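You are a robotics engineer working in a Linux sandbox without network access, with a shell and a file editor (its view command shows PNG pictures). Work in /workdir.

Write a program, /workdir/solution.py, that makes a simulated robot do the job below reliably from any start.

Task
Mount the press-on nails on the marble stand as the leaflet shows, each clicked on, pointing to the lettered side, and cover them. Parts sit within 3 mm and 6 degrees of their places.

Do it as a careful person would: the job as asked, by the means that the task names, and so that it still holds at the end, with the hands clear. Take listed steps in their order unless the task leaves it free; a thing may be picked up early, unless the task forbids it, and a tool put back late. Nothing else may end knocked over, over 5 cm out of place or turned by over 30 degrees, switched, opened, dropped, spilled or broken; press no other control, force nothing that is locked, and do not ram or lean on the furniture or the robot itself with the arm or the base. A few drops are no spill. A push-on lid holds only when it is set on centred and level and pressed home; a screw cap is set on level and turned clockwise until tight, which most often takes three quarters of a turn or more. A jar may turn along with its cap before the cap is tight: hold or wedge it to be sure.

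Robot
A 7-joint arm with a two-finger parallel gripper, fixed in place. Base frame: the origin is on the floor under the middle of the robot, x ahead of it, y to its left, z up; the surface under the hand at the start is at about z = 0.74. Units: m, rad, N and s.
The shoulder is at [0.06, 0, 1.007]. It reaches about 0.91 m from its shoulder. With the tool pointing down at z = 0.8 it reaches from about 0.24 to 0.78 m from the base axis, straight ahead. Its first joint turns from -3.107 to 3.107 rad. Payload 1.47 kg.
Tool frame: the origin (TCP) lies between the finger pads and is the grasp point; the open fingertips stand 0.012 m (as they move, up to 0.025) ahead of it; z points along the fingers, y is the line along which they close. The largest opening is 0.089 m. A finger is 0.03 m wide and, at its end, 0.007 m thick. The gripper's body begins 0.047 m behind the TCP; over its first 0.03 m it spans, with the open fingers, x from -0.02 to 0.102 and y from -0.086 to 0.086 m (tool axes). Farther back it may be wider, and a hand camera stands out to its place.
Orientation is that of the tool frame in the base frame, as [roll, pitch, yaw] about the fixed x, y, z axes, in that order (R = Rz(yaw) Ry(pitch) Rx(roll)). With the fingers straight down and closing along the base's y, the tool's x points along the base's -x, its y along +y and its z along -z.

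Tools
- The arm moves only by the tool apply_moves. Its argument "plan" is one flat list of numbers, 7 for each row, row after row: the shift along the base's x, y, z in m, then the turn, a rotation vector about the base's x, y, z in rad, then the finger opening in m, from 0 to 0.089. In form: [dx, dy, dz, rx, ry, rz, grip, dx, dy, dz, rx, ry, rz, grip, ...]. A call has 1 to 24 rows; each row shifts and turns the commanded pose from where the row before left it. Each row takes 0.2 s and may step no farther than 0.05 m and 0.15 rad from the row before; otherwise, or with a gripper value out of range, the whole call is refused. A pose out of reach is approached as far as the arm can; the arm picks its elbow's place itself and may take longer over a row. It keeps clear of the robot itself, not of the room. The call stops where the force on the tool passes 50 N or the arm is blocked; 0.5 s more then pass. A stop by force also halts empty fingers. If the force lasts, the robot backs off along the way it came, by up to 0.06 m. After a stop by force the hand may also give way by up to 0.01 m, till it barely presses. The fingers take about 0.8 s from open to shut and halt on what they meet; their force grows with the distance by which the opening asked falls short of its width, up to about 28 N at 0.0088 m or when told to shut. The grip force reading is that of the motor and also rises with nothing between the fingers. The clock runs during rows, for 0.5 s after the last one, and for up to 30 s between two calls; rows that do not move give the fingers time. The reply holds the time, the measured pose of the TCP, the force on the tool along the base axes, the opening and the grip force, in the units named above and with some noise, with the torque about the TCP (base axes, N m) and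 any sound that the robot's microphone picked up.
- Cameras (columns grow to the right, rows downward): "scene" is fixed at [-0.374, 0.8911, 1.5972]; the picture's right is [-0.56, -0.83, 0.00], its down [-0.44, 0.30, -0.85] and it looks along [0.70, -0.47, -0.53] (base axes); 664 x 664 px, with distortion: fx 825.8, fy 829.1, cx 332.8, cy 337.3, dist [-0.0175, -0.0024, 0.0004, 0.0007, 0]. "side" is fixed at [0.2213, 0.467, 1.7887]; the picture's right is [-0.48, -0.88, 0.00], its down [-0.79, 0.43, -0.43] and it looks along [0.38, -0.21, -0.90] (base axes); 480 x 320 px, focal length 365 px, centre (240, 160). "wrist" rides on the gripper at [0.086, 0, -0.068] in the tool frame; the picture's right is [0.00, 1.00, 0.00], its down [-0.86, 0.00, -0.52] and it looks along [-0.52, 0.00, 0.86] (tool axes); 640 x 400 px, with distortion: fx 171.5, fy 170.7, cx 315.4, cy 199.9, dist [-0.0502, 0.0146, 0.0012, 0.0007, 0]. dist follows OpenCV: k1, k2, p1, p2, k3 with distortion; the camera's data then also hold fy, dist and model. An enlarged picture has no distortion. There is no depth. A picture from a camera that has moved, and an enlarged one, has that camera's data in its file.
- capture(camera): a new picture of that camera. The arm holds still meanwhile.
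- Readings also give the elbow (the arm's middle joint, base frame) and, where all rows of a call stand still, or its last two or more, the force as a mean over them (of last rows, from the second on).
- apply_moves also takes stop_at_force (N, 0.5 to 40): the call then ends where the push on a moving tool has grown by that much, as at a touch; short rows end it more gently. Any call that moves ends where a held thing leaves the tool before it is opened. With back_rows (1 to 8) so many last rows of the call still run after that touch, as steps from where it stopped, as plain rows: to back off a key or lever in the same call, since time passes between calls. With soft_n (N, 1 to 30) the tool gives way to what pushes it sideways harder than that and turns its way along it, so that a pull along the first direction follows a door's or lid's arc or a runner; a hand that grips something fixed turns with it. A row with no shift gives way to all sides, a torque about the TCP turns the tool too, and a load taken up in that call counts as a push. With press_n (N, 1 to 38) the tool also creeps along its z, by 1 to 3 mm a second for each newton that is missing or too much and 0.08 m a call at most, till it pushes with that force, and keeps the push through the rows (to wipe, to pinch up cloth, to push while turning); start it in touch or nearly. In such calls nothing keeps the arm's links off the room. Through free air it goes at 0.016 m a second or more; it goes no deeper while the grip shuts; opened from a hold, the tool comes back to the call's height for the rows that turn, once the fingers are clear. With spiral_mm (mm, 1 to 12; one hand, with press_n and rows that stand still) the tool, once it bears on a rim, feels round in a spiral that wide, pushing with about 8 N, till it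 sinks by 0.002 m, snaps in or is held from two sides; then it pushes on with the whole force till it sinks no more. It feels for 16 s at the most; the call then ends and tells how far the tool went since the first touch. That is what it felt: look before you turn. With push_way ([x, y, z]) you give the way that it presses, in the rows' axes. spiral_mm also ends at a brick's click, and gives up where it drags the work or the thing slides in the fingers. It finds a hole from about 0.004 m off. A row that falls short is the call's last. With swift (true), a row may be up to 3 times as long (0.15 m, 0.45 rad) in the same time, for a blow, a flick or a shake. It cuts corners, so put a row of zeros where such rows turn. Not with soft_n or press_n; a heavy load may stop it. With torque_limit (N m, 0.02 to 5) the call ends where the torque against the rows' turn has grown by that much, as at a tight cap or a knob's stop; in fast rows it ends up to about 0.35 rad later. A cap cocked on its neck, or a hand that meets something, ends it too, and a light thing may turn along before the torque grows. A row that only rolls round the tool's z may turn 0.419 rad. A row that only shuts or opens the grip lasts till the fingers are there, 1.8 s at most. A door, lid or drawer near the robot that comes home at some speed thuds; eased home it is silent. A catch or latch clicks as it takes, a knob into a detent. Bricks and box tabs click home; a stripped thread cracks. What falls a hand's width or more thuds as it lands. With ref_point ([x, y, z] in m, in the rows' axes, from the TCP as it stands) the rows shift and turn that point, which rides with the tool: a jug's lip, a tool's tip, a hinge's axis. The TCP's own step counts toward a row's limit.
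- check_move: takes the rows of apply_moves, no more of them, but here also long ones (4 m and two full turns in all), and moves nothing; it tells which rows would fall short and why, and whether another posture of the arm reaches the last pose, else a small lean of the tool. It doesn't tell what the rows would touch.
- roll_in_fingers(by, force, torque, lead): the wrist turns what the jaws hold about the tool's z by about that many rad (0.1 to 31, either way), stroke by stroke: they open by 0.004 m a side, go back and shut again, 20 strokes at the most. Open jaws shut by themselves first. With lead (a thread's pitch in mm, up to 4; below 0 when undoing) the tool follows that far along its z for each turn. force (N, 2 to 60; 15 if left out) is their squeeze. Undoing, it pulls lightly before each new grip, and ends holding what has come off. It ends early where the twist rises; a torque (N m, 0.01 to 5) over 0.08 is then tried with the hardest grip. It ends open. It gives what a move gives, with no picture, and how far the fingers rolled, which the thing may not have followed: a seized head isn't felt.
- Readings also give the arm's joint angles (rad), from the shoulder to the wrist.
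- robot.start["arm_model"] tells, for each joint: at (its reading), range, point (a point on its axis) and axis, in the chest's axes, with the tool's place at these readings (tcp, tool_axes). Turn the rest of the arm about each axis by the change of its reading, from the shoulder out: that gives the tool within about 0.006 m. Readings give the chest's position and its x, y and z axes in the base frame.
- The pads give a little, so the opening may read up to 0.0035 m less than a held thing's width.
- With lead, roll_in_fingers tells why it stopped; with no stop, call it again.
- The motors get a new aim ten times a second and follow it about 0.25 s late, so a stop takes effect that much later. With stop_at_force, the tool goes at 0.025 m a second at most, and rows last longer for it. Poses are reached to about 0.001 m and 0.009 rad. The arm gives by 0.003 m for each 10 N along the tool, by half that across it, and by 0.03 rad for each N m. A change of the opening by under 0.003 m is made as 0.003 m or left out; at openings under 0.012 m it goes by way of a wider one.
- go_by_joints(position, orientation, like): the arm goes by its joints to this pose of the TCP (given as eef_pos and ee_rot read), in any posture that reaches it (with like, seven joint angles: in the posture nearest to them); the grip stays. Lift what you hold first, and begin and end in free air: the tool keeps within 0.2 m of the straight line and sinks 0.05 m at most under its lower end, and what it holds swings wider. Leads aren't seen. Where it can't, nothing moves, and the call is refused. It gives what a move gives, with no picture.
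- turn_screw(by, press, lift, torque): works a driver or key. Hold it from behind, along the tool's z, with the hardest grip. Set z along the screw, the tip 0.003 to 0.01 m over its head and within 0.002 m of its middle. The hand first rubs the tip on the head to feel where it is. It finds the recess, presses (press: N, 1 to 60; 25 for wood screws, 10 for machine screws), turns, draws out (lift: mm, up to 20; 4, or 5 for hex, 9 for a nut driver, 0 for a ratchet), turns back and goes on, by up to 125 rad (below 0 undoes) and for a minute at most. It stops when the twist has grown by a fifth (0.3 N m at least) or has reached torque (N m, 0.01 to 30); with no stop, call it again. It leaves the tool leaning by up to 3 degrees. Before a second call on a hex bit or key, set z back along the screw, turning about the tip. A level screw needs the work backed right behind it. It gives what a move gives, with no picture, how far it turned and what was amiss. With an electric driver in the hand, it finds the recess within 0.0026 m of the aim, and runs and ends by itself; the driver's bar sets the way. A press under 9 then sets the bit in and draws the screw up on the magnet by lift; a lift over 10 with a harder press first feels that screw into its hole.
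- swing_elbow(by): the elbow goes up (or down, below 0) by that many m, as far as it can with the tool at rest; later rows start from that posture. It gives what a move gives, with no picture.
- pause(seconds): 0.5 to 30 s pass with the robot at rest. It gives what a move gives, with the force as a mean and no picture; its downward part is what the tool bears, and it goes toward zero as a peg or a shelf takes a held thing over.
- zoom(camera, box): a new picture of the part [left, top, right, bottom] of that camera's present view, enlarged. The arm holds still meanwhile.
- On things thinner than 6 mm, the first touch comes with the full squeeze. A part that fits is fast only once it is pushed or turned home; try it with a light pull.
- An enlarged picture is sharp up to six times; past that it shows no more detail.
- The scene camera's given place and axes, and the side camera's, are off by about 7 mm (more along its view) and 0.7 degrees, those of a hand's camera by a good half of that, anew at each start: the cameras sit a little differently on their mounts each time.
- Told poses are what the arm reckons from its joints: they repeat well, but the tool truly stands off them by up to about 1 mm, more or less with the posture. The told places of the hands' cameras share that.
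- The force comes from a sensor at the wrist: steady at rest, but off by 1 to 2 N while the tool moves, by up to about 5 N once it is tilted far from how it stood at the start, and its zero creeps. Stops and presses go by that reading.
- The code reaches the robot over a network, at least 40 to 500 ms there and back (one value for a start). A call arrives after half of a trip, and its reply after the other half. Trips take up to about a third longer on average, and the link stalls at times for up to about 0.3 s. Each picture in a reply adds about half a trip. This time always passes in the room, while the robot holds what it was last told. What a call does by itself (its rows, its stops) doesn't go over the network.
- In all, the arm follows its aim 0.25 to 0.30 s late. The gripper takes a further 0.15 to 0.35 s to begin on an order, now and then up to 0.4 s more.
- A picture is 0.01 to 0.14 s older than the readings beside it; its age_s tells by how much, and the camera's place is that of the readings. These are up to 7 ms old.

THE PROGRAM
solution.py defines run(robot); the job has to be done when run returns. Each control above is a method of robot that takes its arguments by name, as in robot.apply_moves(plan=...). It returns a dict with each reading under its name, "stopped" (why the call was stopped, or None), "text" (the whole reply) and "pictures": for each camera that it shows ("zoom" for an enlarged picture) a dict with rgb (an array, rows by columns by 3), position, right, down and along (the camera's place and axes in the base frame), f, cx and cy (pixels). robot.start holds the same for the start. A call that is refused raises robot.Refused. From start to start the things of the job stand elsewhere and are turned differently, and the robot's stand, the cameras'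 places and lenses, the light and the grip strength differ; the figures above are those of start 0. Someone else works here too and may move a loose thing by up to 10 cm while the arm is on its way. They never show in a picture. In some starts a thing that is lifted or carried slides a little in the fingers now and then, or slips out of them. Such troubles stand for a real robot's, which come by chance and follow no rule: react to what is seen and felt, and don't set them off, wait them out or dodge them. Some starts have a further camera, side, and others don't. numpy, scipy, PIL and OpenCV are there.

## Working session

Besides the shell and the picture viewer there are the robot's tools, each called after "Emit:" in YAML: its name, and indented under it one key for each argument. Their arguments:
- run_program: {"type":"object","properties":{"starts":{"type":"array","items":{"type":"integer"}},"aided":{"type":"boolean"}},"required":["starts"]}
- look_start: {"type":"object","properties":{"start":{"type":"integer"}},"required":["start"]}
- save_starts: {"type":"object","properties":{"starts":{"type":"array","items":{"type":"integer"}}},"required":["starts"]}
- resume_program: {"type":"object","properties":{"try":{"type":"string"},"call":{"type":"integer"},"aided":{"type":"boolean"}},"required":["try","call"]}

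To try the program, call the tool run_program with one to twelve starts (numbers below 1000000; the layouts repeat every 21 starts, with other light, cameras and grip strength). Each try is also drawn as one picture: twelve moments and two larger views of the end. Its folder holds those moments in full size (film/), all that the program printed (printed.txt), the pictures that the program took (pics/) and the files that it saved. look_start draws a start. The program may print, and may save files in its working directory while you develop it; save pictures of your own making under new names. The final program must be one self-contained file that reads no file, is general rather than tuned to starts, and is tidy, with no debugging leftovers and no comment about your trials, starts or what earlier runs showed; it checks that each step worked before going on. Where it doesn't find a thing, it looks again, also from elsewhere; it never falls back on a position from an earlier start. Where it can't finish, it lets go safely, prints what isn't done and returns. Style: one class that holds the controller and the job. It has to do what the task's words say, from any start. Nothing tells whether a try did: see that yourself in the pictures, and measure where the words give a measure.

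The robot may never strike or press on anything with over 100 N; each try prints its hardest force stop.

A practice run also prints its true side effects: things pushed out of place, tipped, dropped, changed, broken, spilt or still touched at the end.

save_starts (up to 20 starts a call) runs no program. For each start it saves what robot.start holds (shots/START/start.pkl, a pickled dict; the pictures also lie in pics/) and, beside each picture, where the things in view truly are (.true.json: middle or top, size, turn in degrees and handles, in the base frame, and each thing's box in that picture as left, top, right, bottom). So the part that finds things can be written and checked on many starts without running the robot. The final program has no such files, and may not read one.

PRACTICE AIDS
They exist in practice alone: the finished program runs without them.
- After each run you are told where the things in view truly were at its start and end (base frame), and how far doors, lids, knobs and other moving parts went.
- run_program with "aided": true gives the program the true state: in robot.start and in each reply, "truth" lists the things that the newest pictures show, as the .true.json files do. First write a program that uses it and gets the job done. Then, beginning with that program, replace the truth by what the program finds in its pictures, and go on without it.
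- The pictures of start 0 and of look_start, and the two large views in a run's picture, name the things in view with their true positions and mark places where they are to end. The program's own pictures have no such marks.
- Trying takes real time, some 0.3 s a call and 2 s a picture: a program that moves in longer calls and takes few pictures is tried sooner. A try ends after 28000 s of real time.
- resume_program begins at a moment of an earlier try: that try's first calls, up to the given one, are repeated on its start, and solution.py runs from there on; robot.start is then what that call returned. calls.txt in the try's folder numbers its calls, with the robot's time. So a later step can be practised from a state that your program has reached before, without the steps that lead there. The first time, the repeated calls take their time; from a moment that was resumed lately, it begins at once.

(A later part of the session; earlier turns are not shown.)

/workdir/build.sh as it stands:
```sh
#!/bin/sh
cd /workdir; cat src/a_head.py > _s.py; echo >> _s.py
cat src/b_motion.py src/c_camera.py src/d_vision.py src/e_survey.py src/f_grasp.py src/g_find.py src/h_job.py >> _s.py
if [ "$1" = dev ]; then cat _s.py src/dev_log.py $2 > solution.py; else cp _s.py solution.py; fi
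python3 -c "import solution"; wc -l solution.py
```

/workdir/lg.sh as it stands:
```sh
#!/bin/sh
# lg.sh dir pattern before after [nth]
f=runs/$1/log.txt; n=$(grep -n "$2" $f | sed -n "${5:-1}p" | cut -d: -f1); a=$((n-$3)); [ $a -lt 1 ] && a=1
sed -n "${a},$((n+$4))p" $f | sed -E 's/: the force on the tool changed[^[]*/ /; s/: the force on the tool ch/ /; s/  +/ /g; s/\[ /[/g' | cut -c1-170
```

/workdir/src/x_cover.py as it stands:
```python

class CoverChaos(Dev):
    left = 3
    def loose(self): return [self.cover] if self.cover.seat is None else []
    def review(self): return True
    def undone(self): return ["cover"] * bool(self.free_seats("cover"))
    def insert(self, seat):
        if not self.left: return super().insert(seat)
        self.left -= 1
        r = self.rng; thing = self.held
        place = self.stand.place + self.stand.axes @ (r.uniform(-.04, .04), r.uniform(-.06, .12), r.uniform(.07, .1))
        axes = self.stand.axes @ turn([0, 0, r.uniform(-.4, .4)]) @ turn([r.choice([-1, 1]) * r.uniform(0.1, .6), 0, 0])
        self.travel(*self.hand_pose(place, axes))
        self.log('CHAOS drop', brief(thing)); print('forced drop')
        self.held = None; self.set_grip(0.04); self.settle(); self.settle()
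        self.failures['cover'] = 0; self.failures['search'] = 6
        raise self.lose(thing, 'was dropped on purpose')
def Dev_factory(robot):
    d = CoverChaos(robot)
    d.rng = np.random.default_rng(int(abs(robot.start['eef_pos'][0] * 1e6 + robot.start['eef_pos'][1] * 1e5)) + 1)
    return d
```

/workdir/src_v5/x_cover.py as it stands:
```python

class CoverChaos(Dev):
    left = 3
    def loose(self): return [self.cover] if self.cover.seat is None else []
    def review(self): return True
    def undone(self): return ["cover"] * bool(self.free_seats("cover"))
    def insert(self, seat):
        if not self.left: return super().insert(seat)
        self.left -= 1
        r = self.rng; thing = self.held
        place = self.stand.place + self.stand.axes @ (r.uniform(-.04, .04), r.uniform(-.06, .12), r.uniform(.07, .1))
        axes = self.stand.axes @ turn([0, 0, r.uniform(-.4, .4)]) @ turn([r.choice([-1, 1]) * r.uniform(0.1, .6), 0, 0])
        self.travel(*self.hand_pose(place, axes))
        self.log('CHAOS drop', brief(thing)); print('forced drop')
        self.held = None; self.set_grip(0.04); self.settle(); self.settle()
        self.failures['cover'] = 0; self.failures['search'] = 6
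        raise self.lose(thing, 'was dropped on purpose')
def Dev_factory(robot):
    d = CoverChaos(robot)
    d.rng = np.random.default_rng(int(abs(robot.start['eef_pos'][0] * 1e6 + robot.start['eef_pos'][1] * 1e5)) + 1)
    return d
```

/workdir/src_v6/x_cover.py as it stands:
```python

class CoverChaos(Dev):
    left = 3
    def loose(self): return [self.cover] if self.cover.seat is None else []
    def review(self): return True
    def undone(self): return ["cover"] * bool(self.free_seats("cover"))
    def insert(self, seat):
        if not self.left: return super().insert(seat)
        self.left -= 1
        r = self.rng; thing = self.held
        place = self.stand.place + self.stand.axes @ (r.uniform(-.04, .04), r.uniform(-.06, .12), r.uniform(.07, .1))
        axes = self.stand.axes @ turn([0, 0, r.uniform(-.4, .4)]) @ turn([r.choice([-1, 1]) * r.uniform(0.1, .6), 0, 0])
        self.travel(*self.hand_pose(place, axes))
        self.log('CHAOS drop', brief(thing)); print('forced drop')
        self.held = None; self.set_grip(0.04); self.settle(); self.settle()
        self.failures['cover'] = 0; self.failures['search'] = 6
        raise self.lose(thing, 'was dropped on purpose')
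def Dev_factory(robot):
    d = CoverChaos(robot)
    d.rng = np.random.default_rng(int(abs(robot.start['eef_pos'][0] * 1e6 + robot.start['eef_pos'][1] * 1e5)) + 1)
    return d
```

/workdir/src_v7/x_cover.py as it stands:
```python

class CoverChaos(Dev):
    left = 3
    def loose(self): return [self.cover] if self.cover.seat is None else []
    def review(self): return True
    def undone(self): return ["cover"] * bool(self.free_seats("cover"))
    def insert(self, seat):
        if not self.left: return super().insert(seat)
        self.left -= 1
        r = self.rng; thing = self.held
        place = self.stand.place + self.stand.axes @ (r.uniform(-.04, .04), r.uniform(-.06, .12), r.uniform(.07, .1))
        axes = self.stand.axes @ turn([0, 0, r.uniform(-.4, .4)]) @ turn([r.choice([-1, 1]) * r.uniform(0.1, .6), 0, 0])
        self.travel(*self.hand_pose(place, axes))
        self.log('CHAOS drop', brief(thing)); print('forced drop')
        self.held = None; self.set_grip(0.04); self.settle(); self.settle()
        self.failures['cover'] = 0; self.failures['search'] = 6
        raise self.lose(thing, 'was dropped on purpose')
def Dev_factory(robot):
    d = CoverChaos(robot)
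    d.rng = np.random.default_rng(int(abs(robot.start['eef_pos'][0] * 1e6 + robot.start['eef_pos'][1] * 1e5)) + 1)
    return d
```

```bash
cd /workdir && grep -v "reach \|bear \|fit \|refit" runs/027_start49/log.txt | head -90 | cut -c1-190
```

```text
1706.4 #0  search
1712.4 #5   inspect [cover] [661.7 167.9 786.3]
1717.5 #11    recognise [v2 v3] <cover [651.6 177.2 734.2] rpy[1.8 0.8 6.2] s0.82> d [-0.58  1.32  1.48] 
1717.5 #11    note <cover [651.6 177.2 734.2] rpy[1.8 0.8 6.2] s0.82> [v2 v3]
1717.5 #12     face_cover v4 <cover [652.9 175.  734.2] rpy[  0.    0.  -83.5] s0.82> w0.50 d [0. 0. 0.] [  0.    0.  -89.7]
1717.5 #12     -> False cpu 0.2
1717.5 #13    face_cover v5 <cover [744.  134.4 764.3] rpy[ 90.   -0.  -98.1] s0.00> w0.38 d [10.95  2.5   0.  ] [ -0.   -0.  -98.1]
1717.5 #13    face_cover v5 <cover [737.  143.2 764.1] rpy[ 83.   0. -98.] s0.00> w0.37 d [5.68 4.81 0.  ] [  0.   0. -98.]
1717.5 #13    face_cover v5 <cover [740.9 153.1 763.4] rpy[ 76.    0.  -98.2] s0.00> w0.41 d [12.33  8.78  0.  ] [  0.   -0.  -98.2]
1717.5 #13    face_cover v5 <cover [579.4 142.9 762.4] rpy[69.   0.  96.5] s0.00> w0.40 d [-6.49 -9.29  0.  ] [-0.   0.  96.5]
1717.5 #13    face_cover v5 <cover [719.5 169.8 761. ] rpy[ 62.    0.  -85.3] s0.00> w0.32 d [-1.06 -0.58  0.  ] [ -0.   -0.  -85.3]
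1717.5 #13    face_cover v5 <cover [722.6 172.6 759.2] rpy[ 55.   0. -83.] s0.00> w0.28 d [ 7.85 -4.07  0.  ] [ -0.   0. -83.]
1731.7 #19    recognise [v6 v7] <cover [655.7 175.  734. ] rpy[ 1.5 -0.9  7.1] s0.89> d [ 0.03  0.2  -0.54] 
1731.7 #19    note <cover [655.7 175.  734. ] rpy[ 1.5 -0.9  7.1] s0.89> [v6 v7]
1731.7 #20     face_cover v8 <cover [654.9 172.9 734. ] rpy[ 0.   0.  95.9] s0.89> w0.78 d [0.2  0.02 0.  ] [ 0.   0.  88.8]
1731.7 #20     -> True cpu 0.2
1731.7 #20  straighten <blue [531.4  53.9 794.3] rpy[  0.   -0.1 178.9] s0.79 seat2>
1731.7 #20   pick <blue [531.4  53.9 794.3] rpy[  0.   -0.1 178.9] s0.79 seat2> grasp(w12.5 o24.5 tcp[531.4  53.9 822.3] lean-0 putNone c1.1)
1744.1 #29    recognise [v9] <blue [533.5  41.8 794.3] rpy[   0.    -0.1 -175.5] s0.30> d [  2.09 -12.15   0.  ] dyaw 5.6
1744.1 #29    SETBACK the blue nail is no longer where it was
1744.1 #29   SETBACK the blue nail is no longer where it was
1744.1 #29  let_go
1744.1 #29  search
1744.1 #29   check_seats
1748.8 #34    seats best 0.30405405405405406
1753.1 #39   inspect [blue] [442.4  32.8 748.3]
1759.3 #46    recognise [v12 v13] <blue [444.6  18.9 750.1] rpy[-110.9   10.1   52.6] s0.69> d [ 1.29 -1.53  5.59] 
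1759.3 #46    note <blue [444.6  18.9 750.1] rpy[-110.9   10.1   52.6] s0.69> [v12 v13]
1759.3 #46     -> True cpu 0.0
1759.3 #46  mount <blue [444.6  18.9 746.9] rpy[-110.9   10.1   52.6] s0.69>
1759.3 #46   plan <blue [444.6  18.9 746.9] rpy[-110.9   10.1   52.6] s0.69>
1759.3 #46    -> grasp(w12.5 o24.5 tcp[447.9  21.2 768.5] lean14 put-2 c7.2) cpu 1.1
1759.3 #46   shift <blue [444.6  18.9 746.9] rpy[-110.9   10.1   52.6] s0.69> grasp(w12.5 o24.5 tcp[447.9  21.2 768.5] lean14 put-2 c7.2)
1759.3 #46    pick <blue [444.6  18.9 746.9] rpy[-110.9   10.1   52.6] s0.69> grasp(w12.5 o24.5 tcp[447.9  21.2 768.5] lean14 put-2 c7.2)
1767.8 #51     recognise [v14] <blue [445.   19.7 750.1] rpy[-110.9   10.1   52.8] s0.57> d [0.39 0.76 0.  ] dyaw 0.2
1774.8 #56     ! None row 9: F changed by as much as was ask [448.5  22.2 770.6] [ 0.1 -0.2  0.7] w25.0
1776.9 #58     ! None row 2: F changed by as much as was ask [448.6  22.3 770.6] [ 0.2 -0.2  0.8] w25.0
1778.0 #59     feel_down 9.3 True [ 0.7  0.5 -5.9] [0.  0.  0.6]
1784.9 #66     hold [ 6.   -0.05 20.77] w12.2 <blue [445.   19.7 750.4] rpy[-110.9   10.1   52.6] s0.69>
1786.0 #67    set_aside -0.03491
1787.8 #68     ! None the held thing left the tool; the comm [399.7 122.7 789.2] [0.1 0.3 0.3] w0.0
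1787.8 #68     SETBACK the blue nail slipped out of the fingers
1787.8 #68    SETBACK the blue nail slipped out of the fingers
1787.8 #68   SETBACK the blue nail slipped out of the fingers
1787.8 #68  let_go
1787.8 #68  search
1793.5 #73   inspect [blue] [410.2 105.1 748.3]
1798.5 #79    recognise [v16 v17] <blue [413.2 119.9 746.7] rpy[-92.   10.9 172.5] s0.66> d [2.63 4.56 1.84] 
1798.5 #79    note <blue [413.2 119.9 746.7] rpy[-92.   10.9 172.5] s0.66> [v16 v17]
1798.5 #79     -> True cpu 0.0
1798.5 #79  mount <blue [413.2 119.9 743.1] rpy[-92.   10.9 172.5] s0.66>
1798.5 #79   plan <blue [413.2 119.9 743.1] rpy[-92.   10.9 172.5] s0.66>
1798.5 #79    -> grasp(w16.8 o28.8 tcp[409.9 112.  763.8] lean6 put-6 c6.0) cpu 1.0
1798.5 #79   shift <blue [413.2 119.9 743.1] rpy[-92.   10.9 172.5] s0.66> grasp(w16.8 o28.8 tcp[409.9 112.  763.8] lean6 put-6 c6.0)
1798.5 #79    pick <blue [413.2 119.9 743.1] rpy[-92.   10.9 172.5] s0.66> grasp(w16.8 o28.8 tcp[409.9 112.  763.8] lean6 put-6 c6.0)
1806.3 #84     recognise [v18] <blue [409.1 120.2 746.7] rpy[-92.   10.9 173.3] s0.62> d [-3.9   0.29 -0.  ] dyaw 0.8
1813.1 #89     ! None row 9: F changed by as much as was ask [406.1 112.3 765.9] [ 0.3 -0.1  0.4] w28.5
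1815.2 #91     ! None row 2: F changed by as much as was ask [406.  112.4 765.9] [ 0.3 -0.1  0.2] w28.5
1816.2 #92     feel_down 9.0 True [ 0.   0.1 -6.2] [ 0.3 -0.1  0.3]
1819.5 #95     hold [-0.13  8.21 20.54] w16.3 <blue [409.1 120.2 746.5] rpy[-92.   10.9 173.3] s0.66>
1820.6 #96    set_aside -0.1047
1826.7 #100     ! None row 7: F changed by as much as was ask [392.7 141.5 767.8] [0.2 0.2 0.3] w16.3
1828.8 #102     ! None row 2: F changed by as much as was ask [392.8 141.4 767.8] [0.3 0.3 0.5] w16.3
1829.8 #103     feel_down 25.0 True [ 0.  -0.1 -5.5] [0.2 0.2 0.4]
1829.8 #103     release 0.01
1836.4 #108    inspect [blue] [391.8 138.8 747.1]
1841.3 #114     recognise [v19 v20] <blue [388.1 149.6 746.7] rpy[ -95.7   -2.8 -151.9] s0.84> d [ 4.63  6.2  -3.69] 
1841.3 #114     note <blue [388.1 149.6 746.7] rpy[ -95.7   -2.8 -151.9] s0.84> [v19 v20]
1841.3 #114      -> True cpu 0.0
1841.3 #114  mount <blue [388.1 149.6 743.8] rpy[ -95.7   -2.8 -151.8] s0.84>
1841.3 #114   plan <blue [388.1 149.6 743.8] rpy[ -95.7   -2.8 -151.8] s0.84>
1841.3 #114    -> grasp(w26.0 o38.0 tcp[399.4 123.9 762. ] lean-62 put26 c2.4) cpu 2.1
1841.3 #114   shift <blue [388.1 149.6 743.8] rpy[ -95.7   -2.8 -151.8] s0.84> grasp(w26.0 o38.0 tcp[399.4 123.9 762. ] lean-62 put26 c2.4)
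1841.3 #114    pick <blue [388.1 149.6 743.8] rpy[ -95.7   -2.8 -151.8] s0.84> grasp(w26.0 o38.0 tcp[399.4 123.9 762. ] lean-62 put26 c2.4)
1851.2 #120     recognise [v21] <blue [392.5 149.4 746.7] rpy[ -95.7   -2.8 -150.8] s0.61> d [ 4.5  -0.05  0.  ] dyaw 1.0
1858.0 #125     ! None row 9: F changed by as much as was ask [404.8 123.9 764.6] [ 0.8  0.5 -0.2] w37.8
1860.3 #127     ! None row 3: F changed by as much as was ask [404.9 124.2 764.1] [0.8 0.5 0. ] w37.8
1861.4 #128     feel_down 9.3 True [-0.3 -0.1 -5.7] [ 1.1  0.6 -0.1]
1866.4 #133     hold [-2.91  2.28 32.87] w25.9 <blue [392.4 149.4 747.3] rpy[ -95.7   -2.8 -150.8] s0.84>
1867.6 #134    set_aside 0.4538
1878.2 #142     ! None row 6: F changed by as much as was ask [388.8 118.1 771.3] [ 0.1 -0.2  0.9] w25.9
1880.4 #144     ! None row 3: F changed by as much as was ask [388.9 118.2 771.3] [ 0.2 -0.2  0.6] w25.9
1881.5 #145     feel_down 25.0 True [ 0.   0.2 -3.6] [ 0.2 -0.3  0.4]
1881.5 #145     release 0.01
1887.9 #150    inspect [blue] [391.   99.8 753. ]
1892.8 #156     recognise [v22 v23] <blue [392.2  97.5 737.3] rpy[   3.6   -0.2 -177.4] s0.67> d [ 1.36 -0.33 -3.19] 
1892.8 #156     note <blue [392.2  97.5 737.3] rpy[   3.6   -0.2 -177.4] s0.67> [v22 v23]
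1892.8 #156      -> True cpu 0.0
1892.8 #156  mount <blue [392.3  98.1 736.3] rpy[  0.    0.  179.5] s0.67>
1892.8 #156   plan <blue [392.3  98.1 736.3] rpy[  0.    0.  179.5] s0.67>
```

View /workdir/runs/027_start49/film.png

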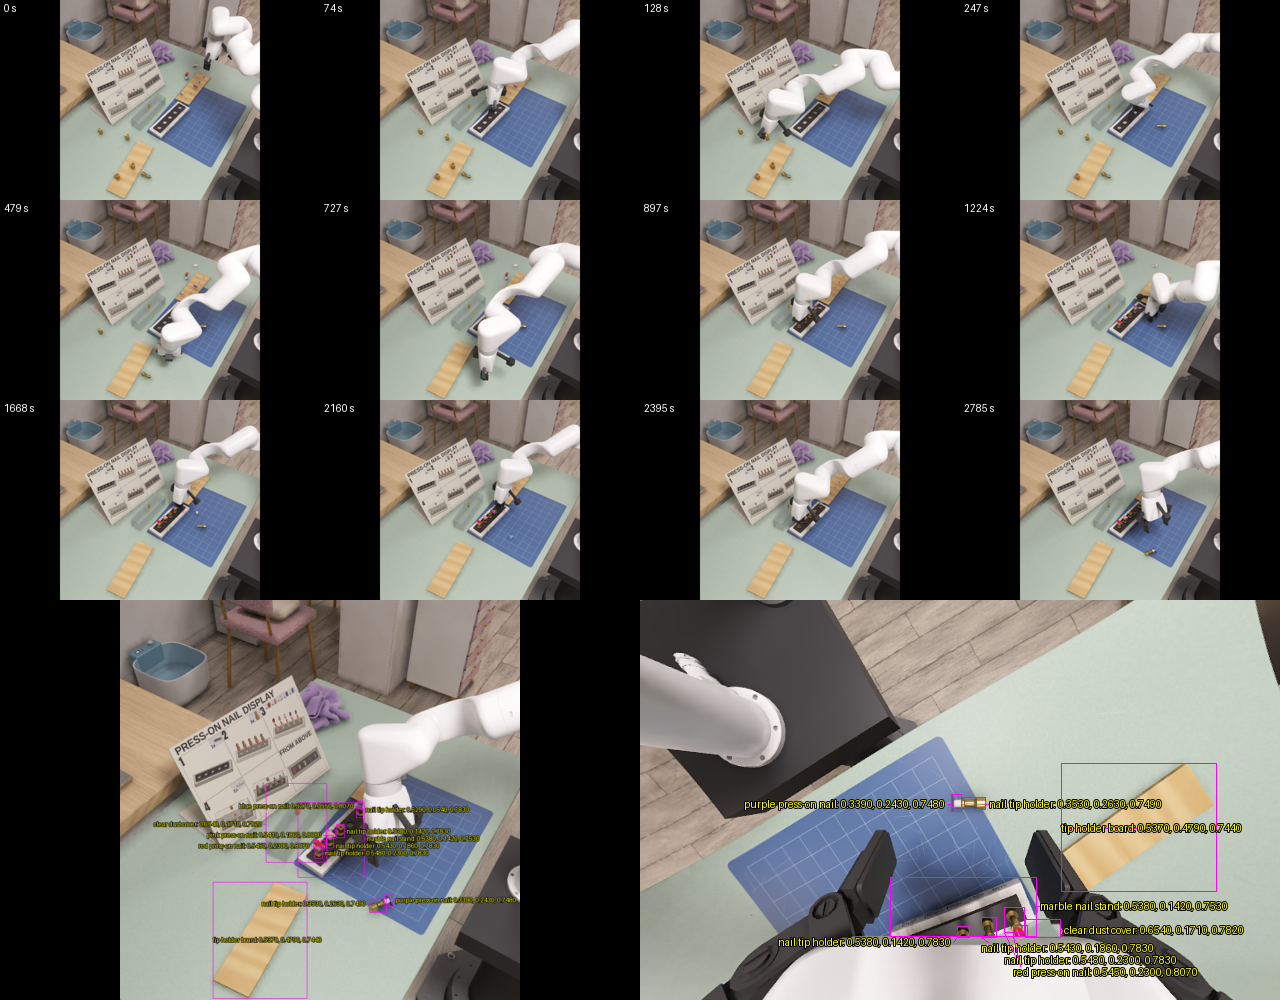

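```bash
cd /workdir && grep -n "SETBACK" runs/027_start49/log.txt | awk 'NR==1||$2!=p{print} {p=$2}' | cut -c1-120; ./lg.sh 027_start49 "red nail does not sit" 14 22 | cut -c1-190
```

```text
21:1744.1 #29    SETBACK the blue nail is no longer where it was
48:1787.8 #68     SETBACK the blue nail slipped out of the fingers
128:1923.6 #185     SETBACK the place for the blue nail is not as it should be
156:1977.2 #226     SETBACK the holder is no longer where it was
182:2021.1 #260    SETBACK the holder slipped out of the fingers
316:2235.8 #444     SETBACK the red nail does not sit at its place
356:2288.3 #492   SETBACK the hand met something on its way
460:2443.5 #627     SETBACK the purple nail does not sit at its place
486:2497.1 #665     SETBACK the hand met something on its way
519:2561.8 #714     SETBACK the purple nail slipped out of the fingers
545:2611.1 #754     SETBACK the hand met something on its way
571:2657.1 #787     SETBACK the purple nail was in the way of the fingers
592:2688.7 #809     SETBACK the purple nail was in the way of the fingers
615:2721.7 #832     SETBACK the purple nail was in the way of the fingers
636:2753.2 #856     SETBACK the purple nail was in the way of the fingers
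656:2779.9 #878     SETBACK the purple nail was in the way of the fingers
2227.2 #434 bear [0.3 0. -1.4] [1.3 -0.1 0.4 0.06 0.09 -0.01]
2227.2 #434 -> True cpu 0.0
2227.2 #434 release 0.004
2230.7 #437 confirm <blue [530.2 56.6 794.5] rpy[-0.3 -0.3 174.7] s0.74 seat2>
2230.7 #438 recognise [v62] <blue [529.9 56.9 794.3] rpy[-0.3 -0.3 175.1] s0.68> d [-0.6 -0.08 0. ] dyaw 0.4
2230.7 #438 refit v62 <blue [530. 56.9 794.3] rpy[-0.3 -0.3 176.1] s0.73> d [-0.49 -0.09 0. ] [-0. -0. 1.4]
2230.7 #438 mount <cover [654.9 172.9 734. ] rpy[0. 0. 95.9] s0.89>
2230.7 #438 plan <cover [654.9 172.9 734. ] rpy[0. 0. 95.9] s0.89>
2230.7 #438 -> grasp(w16.0 o28.0 tcp[654.9 172.9 828.1] lean-0 putNone c1.7) cpu 0.0
2230.7 #438 review
2235.8 #443 fit stand [v63] s0.86 d [-0.51 -1.39 3.25] [0. 0. -0.07]
2235.8 #443 confirm <red [548.4 233.2 794.3] rpy[0.1 -0.4 176.7] s0.76 seat-2>
2235.8 #444 recognise [v64] <red [548.7 234.9 794.3] rpy[0.1 -0.4 -175.7] s0.58> d [0.88 4.2 -0. ] dyaw 7.5
2235.8 #444 refit v64 <red [548.7 234.8 794.3] rpy[0.1 -0.4 -175.8] s0.58> d [0.89 4.18 0. ] [0. -0. 7.5]
2235.8 #444 SETBACK the red nail does not sit at its place
2235.8 #444 SETBACK the red nail does not sit at its place
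2235.8 #444 SETBACK the red nail does not sit at its place
2235.8 #444 let_go
2235.8 #444 search
2235.8 #444 check_seats
2240.0 #449 seats best 0.5540540540540541
2240.0 #449 push_home <red [547.3 232.2 794.3] rpy[0. 0. -10.7] s0.55 seat-2>
2244.9 #454 fit stand [v66] s0.87 d [-1.26 0.85 5.16] [0. 0. -0.]
2244.9 #454 confirm <red [548.9 232.8 794.3] rpy[0. 0. -10.7] s0.55 seat-2>
2244.9 #455 recognise [v67] <red [545.3 232.8 794.3] rpy[0. 0. -17.1] s0.40> d [-4.15 1.48 -0. ] dyaw -6.3
2244.9 #455 refit v67 <red [547.4 232.3 794.3] rpy[0. 0. -8.7] s0.54> d [-2.08 1. 0. ] [0. 0. 2.]
2251.3 #461 reach 6s [547.4 232.3 839.7] err [-0.47 -0.17 1.2 ] 
2252.6 #462 ! None row 4: F changed by as much as was ask [547.2 232.1 841.3] [0.5 -0.1 2.1] w0.0
2255.0 #464 ! None row 4: F changed by as much as was ask [546.8 231.7 841.3] [0.7 0. 1.4] w0.0
2256.1 #465 feel_down 10.0 True [-0.2 -0.3 0.4] [0.6 0. 1.2]
2256.1 #465 press
2258.1 #467 bear [-0.2 -1. -0.2] [0.3 0.2 3.7 0.03 0.1 -0.01]
2259.1 #468 bear [-0.5 -0.1 -0.7] [0.8 -0.4 8. 0.04 0.09 -0.01]
2260.1 #469 bear [-0.4 0.4 -0.9] [0.5 -0.6 11.5 0.02 0.08 0. ]
2261.1 #470 bear [-0.1 -0.5 -1.1] [0.3 0. 14.8 0.01 0.09 -0.02]
2262.1 #471 ! snap [547. 231.9 839.2] [0.8 -0.1 17.6] w0.0
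2262.1 #471 bear [0.3 0.1 -2.1] [0.8 -0.1 17.6 -0.01 0.06 -0.01]
```

```bash
cd /workdir && ./lg.sh 027_start49 "purple nail does not sit" 8 70 | cut -c1-190
```

```text
2436.2 #619 mount <cover [654.9 172.9 734. ] rpy[0. 0. 95.9] s0.89>
2436.2 #619 plan <cover [654.9 172.9 734. ] rpy[0. 0. 95.9] s0.89>
2436.2 #619 -> grasp(w16.0 o28.0 tcp[654.9 172.9 828.1] lean-0 putNone c1.2) cpu 0.0
2436.2 #619 review
2443.5 #626 fit stand [v83] s0.86 d [0.89 1.39 -0.55] [0. 0. -0.13]
2443.5 #626 confirm <purple [531.9 101.4 794.3] rpy[0.3 -0.1 176.3] s0.83 seat1>
2443.5 #627 recognise [v84] <purple [535.9 103.7 794.3] rpy[0.3 -0.1 177.9] s0.26> d [4.56 1.76 0. ] dyaw 1.6
2443.5 #627 refit v84 <purple [530.8 100.1 794.3] rpy[0.3 -0.1 177.8] s0.34> d [-0.45 -1.82 0. ] [0. 0. 1.5]
2443.5 #627 SETBACK the purple nail does not sit at its place
2443.5 #627 SETBACK the purple nail does not sit at its place
2443.5 #627 SETBACK the purple nail does not sit at its place
2443.5 #627 let_go
2443.5 #627 search
2443.5 #627 check_seats
2447.3 #632 seats best 0.34415584415584416
2451.8 #637 inspect [purple] [548.8 132.9 748.3]
2457.0 #643 recognise [v87 v88] <purple [531. 131.3 788. ] rpy[14.3 5.8 169.2] s0.47> d [-3.73 3.59 4.47] 
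2457.0 #643 recognise [v87 v88] <purple [531.2 124.6 789.6] rpy[44.3 7. 173.2] s0.83> d [-3.06 1.29 3.62] 
2457.0 #643 note <purple [531.2 124.6 789.6] rpy[44.3 7. 173.2] s0.83> [v87 v88]
2457.0 #643 -> True cpu 0.0
2457.0 #643 mount <purple [531.2 124.6 789.6] rpy[44.3 7. 173.2] s0.83>
2457.0 #643 plan <purple [531.2 124.6 789.6] rpy[44.3 7. 173.2] s0.83>
2457.0 #643 -> grasp(w30.0 o42.0 tcp[527.8 126.5 821.5] lean6 put-26 c3.6) cpu 7.4
2457.0 #643 shift <purple [531.2 124.6 789.6] rpy[44.3 7. 173.2] s0.83> grasp(w30.0 o42.0 tcp[527.8 126.5 821.5] lean6 put-26 c3.6)
2457.0 #643 pick <purple [531.2 124.6 789.6] rpy[44.3 7. 173.2] s0.83> grasp(w30.0 o42.0 tcp[527.8 126.5 821.5] lean6 put-26 c3.6)
2476.1 #648 recognise [v89] <purple [534.4 123.2 789.6] rpy[44.3 7. 174. ] s0.81> d [3.06 -1.37 0. ] dyaw 0.8
2476.1 #648 refit v89 <purple [534.4 123.2 789.6] rpy[44.3 7. 173.9] s0.80> d [3.15 -1.36 0. ] [-0. -0. 0.8]
2478.4 #650 reach 2s [530.9 125.1 846.9] err [0. 0.4 0.2] [-0.04 -0.2 -0.26]
2482.8 #654 reach 4s [530.9 125.1 826.5] err [0.3 0.2 0.86] [0.03 -0.09 -0.16]
2485.6 #656 feel_down 5.9 False [0. 0.1 -6.6] [0.4 -0.5 0.2]
2487.4 #658 reach 2s [530.9 125.1 821.5] err [0.3 0.3 -0.74] [0.03 -0.09 -0.16]
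2489.2 #659 hold [1.43 3.63 31.19] w30.1 <purple [534.7 123.2 789.6] rpy[44.3 7. 174. ] s0.83>
2490.3 #660 set_aside -0.4538
2497.1 #665 ! None row 2: F changed by as much as was ask [407.7 178.3 790.7] [0.4 -0.4 -0.1] w17.6
2497.1 #665 SETBACK the hand met something on its way
2497.1 #665 SETBACK the hand met something on its way
2497.1 #665 SETBACK the hand met something on its way
2497.1 #665 let_go
2498.3 #666 set_aside 0 0.025
2503.5 #670 reach 2s [391.4 213.1 806. ] err [-0.35 0.28 -0.25] [0.24 0.04 0.09]
2507.9 #671 ! None row 19: F changed by as much as was as [391.3 212.7 789.4] [0.5 -0.6 -0.1] w17.6
2510.1 #673 ! None row 3: F changed by as much as was ask [391. 212.9 788.3] [0.3 -0.7 -0.2] w17.6
2512.3 #675 ! None row 3: F changed by as much as was ask [391.1 213. 788. ] [0.4 -0.8 -0.3] w17.6
2513.3 #676 feel_down 50.0 True [0. -0.4 -17.8] [0.4 -0.7 -0.3]
2513.3 #676 release 0.01
2516.8 #679 search
2522.5 #685 inspect [purple] [376.3 247.3 748.3]
2528.8 #692 recognise [v91 v92] <purple [380.8 237. 746.4] rpy[91.3 8.2 -155. ] s0.80> d [2.8 -3.16 -1.66] 
2528.8 #692 note <purple [380.8 237. 746.4] rpy[91.3 8.2 -155. ] s0.80> [v91 v92]
2528.8 #692 fit purple [v91 v92] s0.79 d [-0. -0. 0.] [-0. 0. -0.03]
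2528.8 #692 -> True cpu 0.0
2528.8 #692 mount <purple [380.8 237. 743.2] rpy[91.3 8.2 -155. ] s0.80>
2528.8 #692 plan <purple [380.8 237. 743.2] rpy[91.3 8.2 -155. ] s0.80>
2528.8 #692 -> grasp(w30.0 o42.0 tcp[366.6 261.9 762.3] lean-62 put26 c2.7) cpu 2.3
2528.8 #692 shift <purple [380.8 237. 743.2] rpy[91.3 8.2 -155. ] s0.80> grasp(w30.0 o42.0 tcp[366.6 261.9 762.3] lean-62 put26 c2.7)
2528.8 #692 pick <purple [380.8 237. 743.2] rpy[91.3 8.2 -155. ] s0.80> grasp(w30.0 o42.0 tcp[366.6 261.9 762.3] lean-62 put26 c2.7)
2545.2 #701 recognise [v93] <purple [380.3 230.2 746.4] rpy[91.3 8.2 -155.1] s0.85> d [-0.47 -6.75 0. ] dyaw -0.1
2545.2 #701 refit v93 <purple [376.8 237.8 746.4] rpy[91.3 8.2 -152.6] s0.33> d [-3.95 0.82 0. ] [0. -0. 2.4]
2547.5 #703 reach 2s [366.2 255.1 787.1] err [-0.39 -0.03 -0.3 ] [0.02 -0.04 0.14]
2549.8 #705 reach 2s [366.2 255.1 770.5] err [-0.09 -0.53 -0.1 ] [0.02 -0.04 0.14]
2552.6 #706 ! None row 10: F changed by as much as was as [366.3 255.1 761.9] [0.5 -0.9 1.1] w41.9
2554.9 #708 ! None row 2: F changed by as much as was ask [366.3 255. 761.9] [0.5 -1. 0.8] w41.9
2555.9 #709 feel_down 9.6 True [0.3 0.4 -8.5] [0.6 -1. 0.5]
2557.8 #711 reach 2s [366.2 255.1 763.6] err [0.41 -0.23 -0.02] [0.02 -0.04 -0.38]
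2559.2 #712 hold [-3.6 -2.5 33.93] w30.1 <purple [380.5 230.3 744.5] rpy[91.3 8.2 -155.1] s0.80>
2560.3 #713 set_aside 0.4538
2561.8 #714 ! None the held thing left the tool; the comm [366.2 254.5 808.6] [0.5 -0.9 0.7] w0.0
2561.8 #714 SETBACK the purple nail slipped out of the fingers
2561.8 #714 SETBACK the purple nail slipped out of the fingers
2561.8 #714 SETBACK the purple nail slipped out of the fingers
2561.8 #714 let_go
2561.8 #714 search
2568.1 #720 inspect [purple] [356.3 250. 748.3]
2574.2 #727 recognise [v95 v96] <purple [371.1 244.2 744.9] rpy[95.2 6.6 -148.2] s0.65> d [10.6 2.93 0.44] 
2574.2 #727 note <purple [371.1 244.2 744.9] rpy[95.2 6.6 -148.2] s0.65> [v95 v96]
2574.2 #727 fit purple [v95 v96] s0.63 d [-0. -0. 0.] [0. 0. 0.01]
2574.2 #727 -> True cpu 0.0
2574.2 #727 mount <purple [371.1 244.2 744. ] rpy[95.2 6.6 -148.2] s0.65>
2574.2 #727 plan <purple [371.1 244.2 744. ] rpy[95.2 6.6 -148.2] s0.65>
```

```bash
cd /workdir && sed -e 's/r.uniform(-.06, .12), r.uniform(.07, .1)/r.uniform(.075, .125), r.uniform(.045, .07)/' -e 's/r.uniform(-.4, .4)/r.uniform(-.15, .15)/' -e 's/r.choice(\[-1, 1\]) \* r.uniform(0.1, .6)/r.uniform(0.65, .95)/' src/x_cover.py > x_cover2.py && sed -n 8,14p x_cover2.py && ./build.sh dev x_cover2.py
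```

```text
        if not self.left: return super().insert(seat)
        self.left -= 1
        r = self.rng; thing = self.held
        place = self.stand.place + self.stand.axes @ (r.uniform(-.04, .04), r.uniform(.075, .125), r.uniform(.045, .07))
        axes = self.stand.axes @ turn([0, 0, r.uniform(-.15, .15)]) @ turn([r.uniform(0.65, .95), 0, 0])
        self.travel(*self.hand_pose(place, axes))
        self.log('CHAOS drop', brief(thing)); print('forced drop')
1945 solution.py
```

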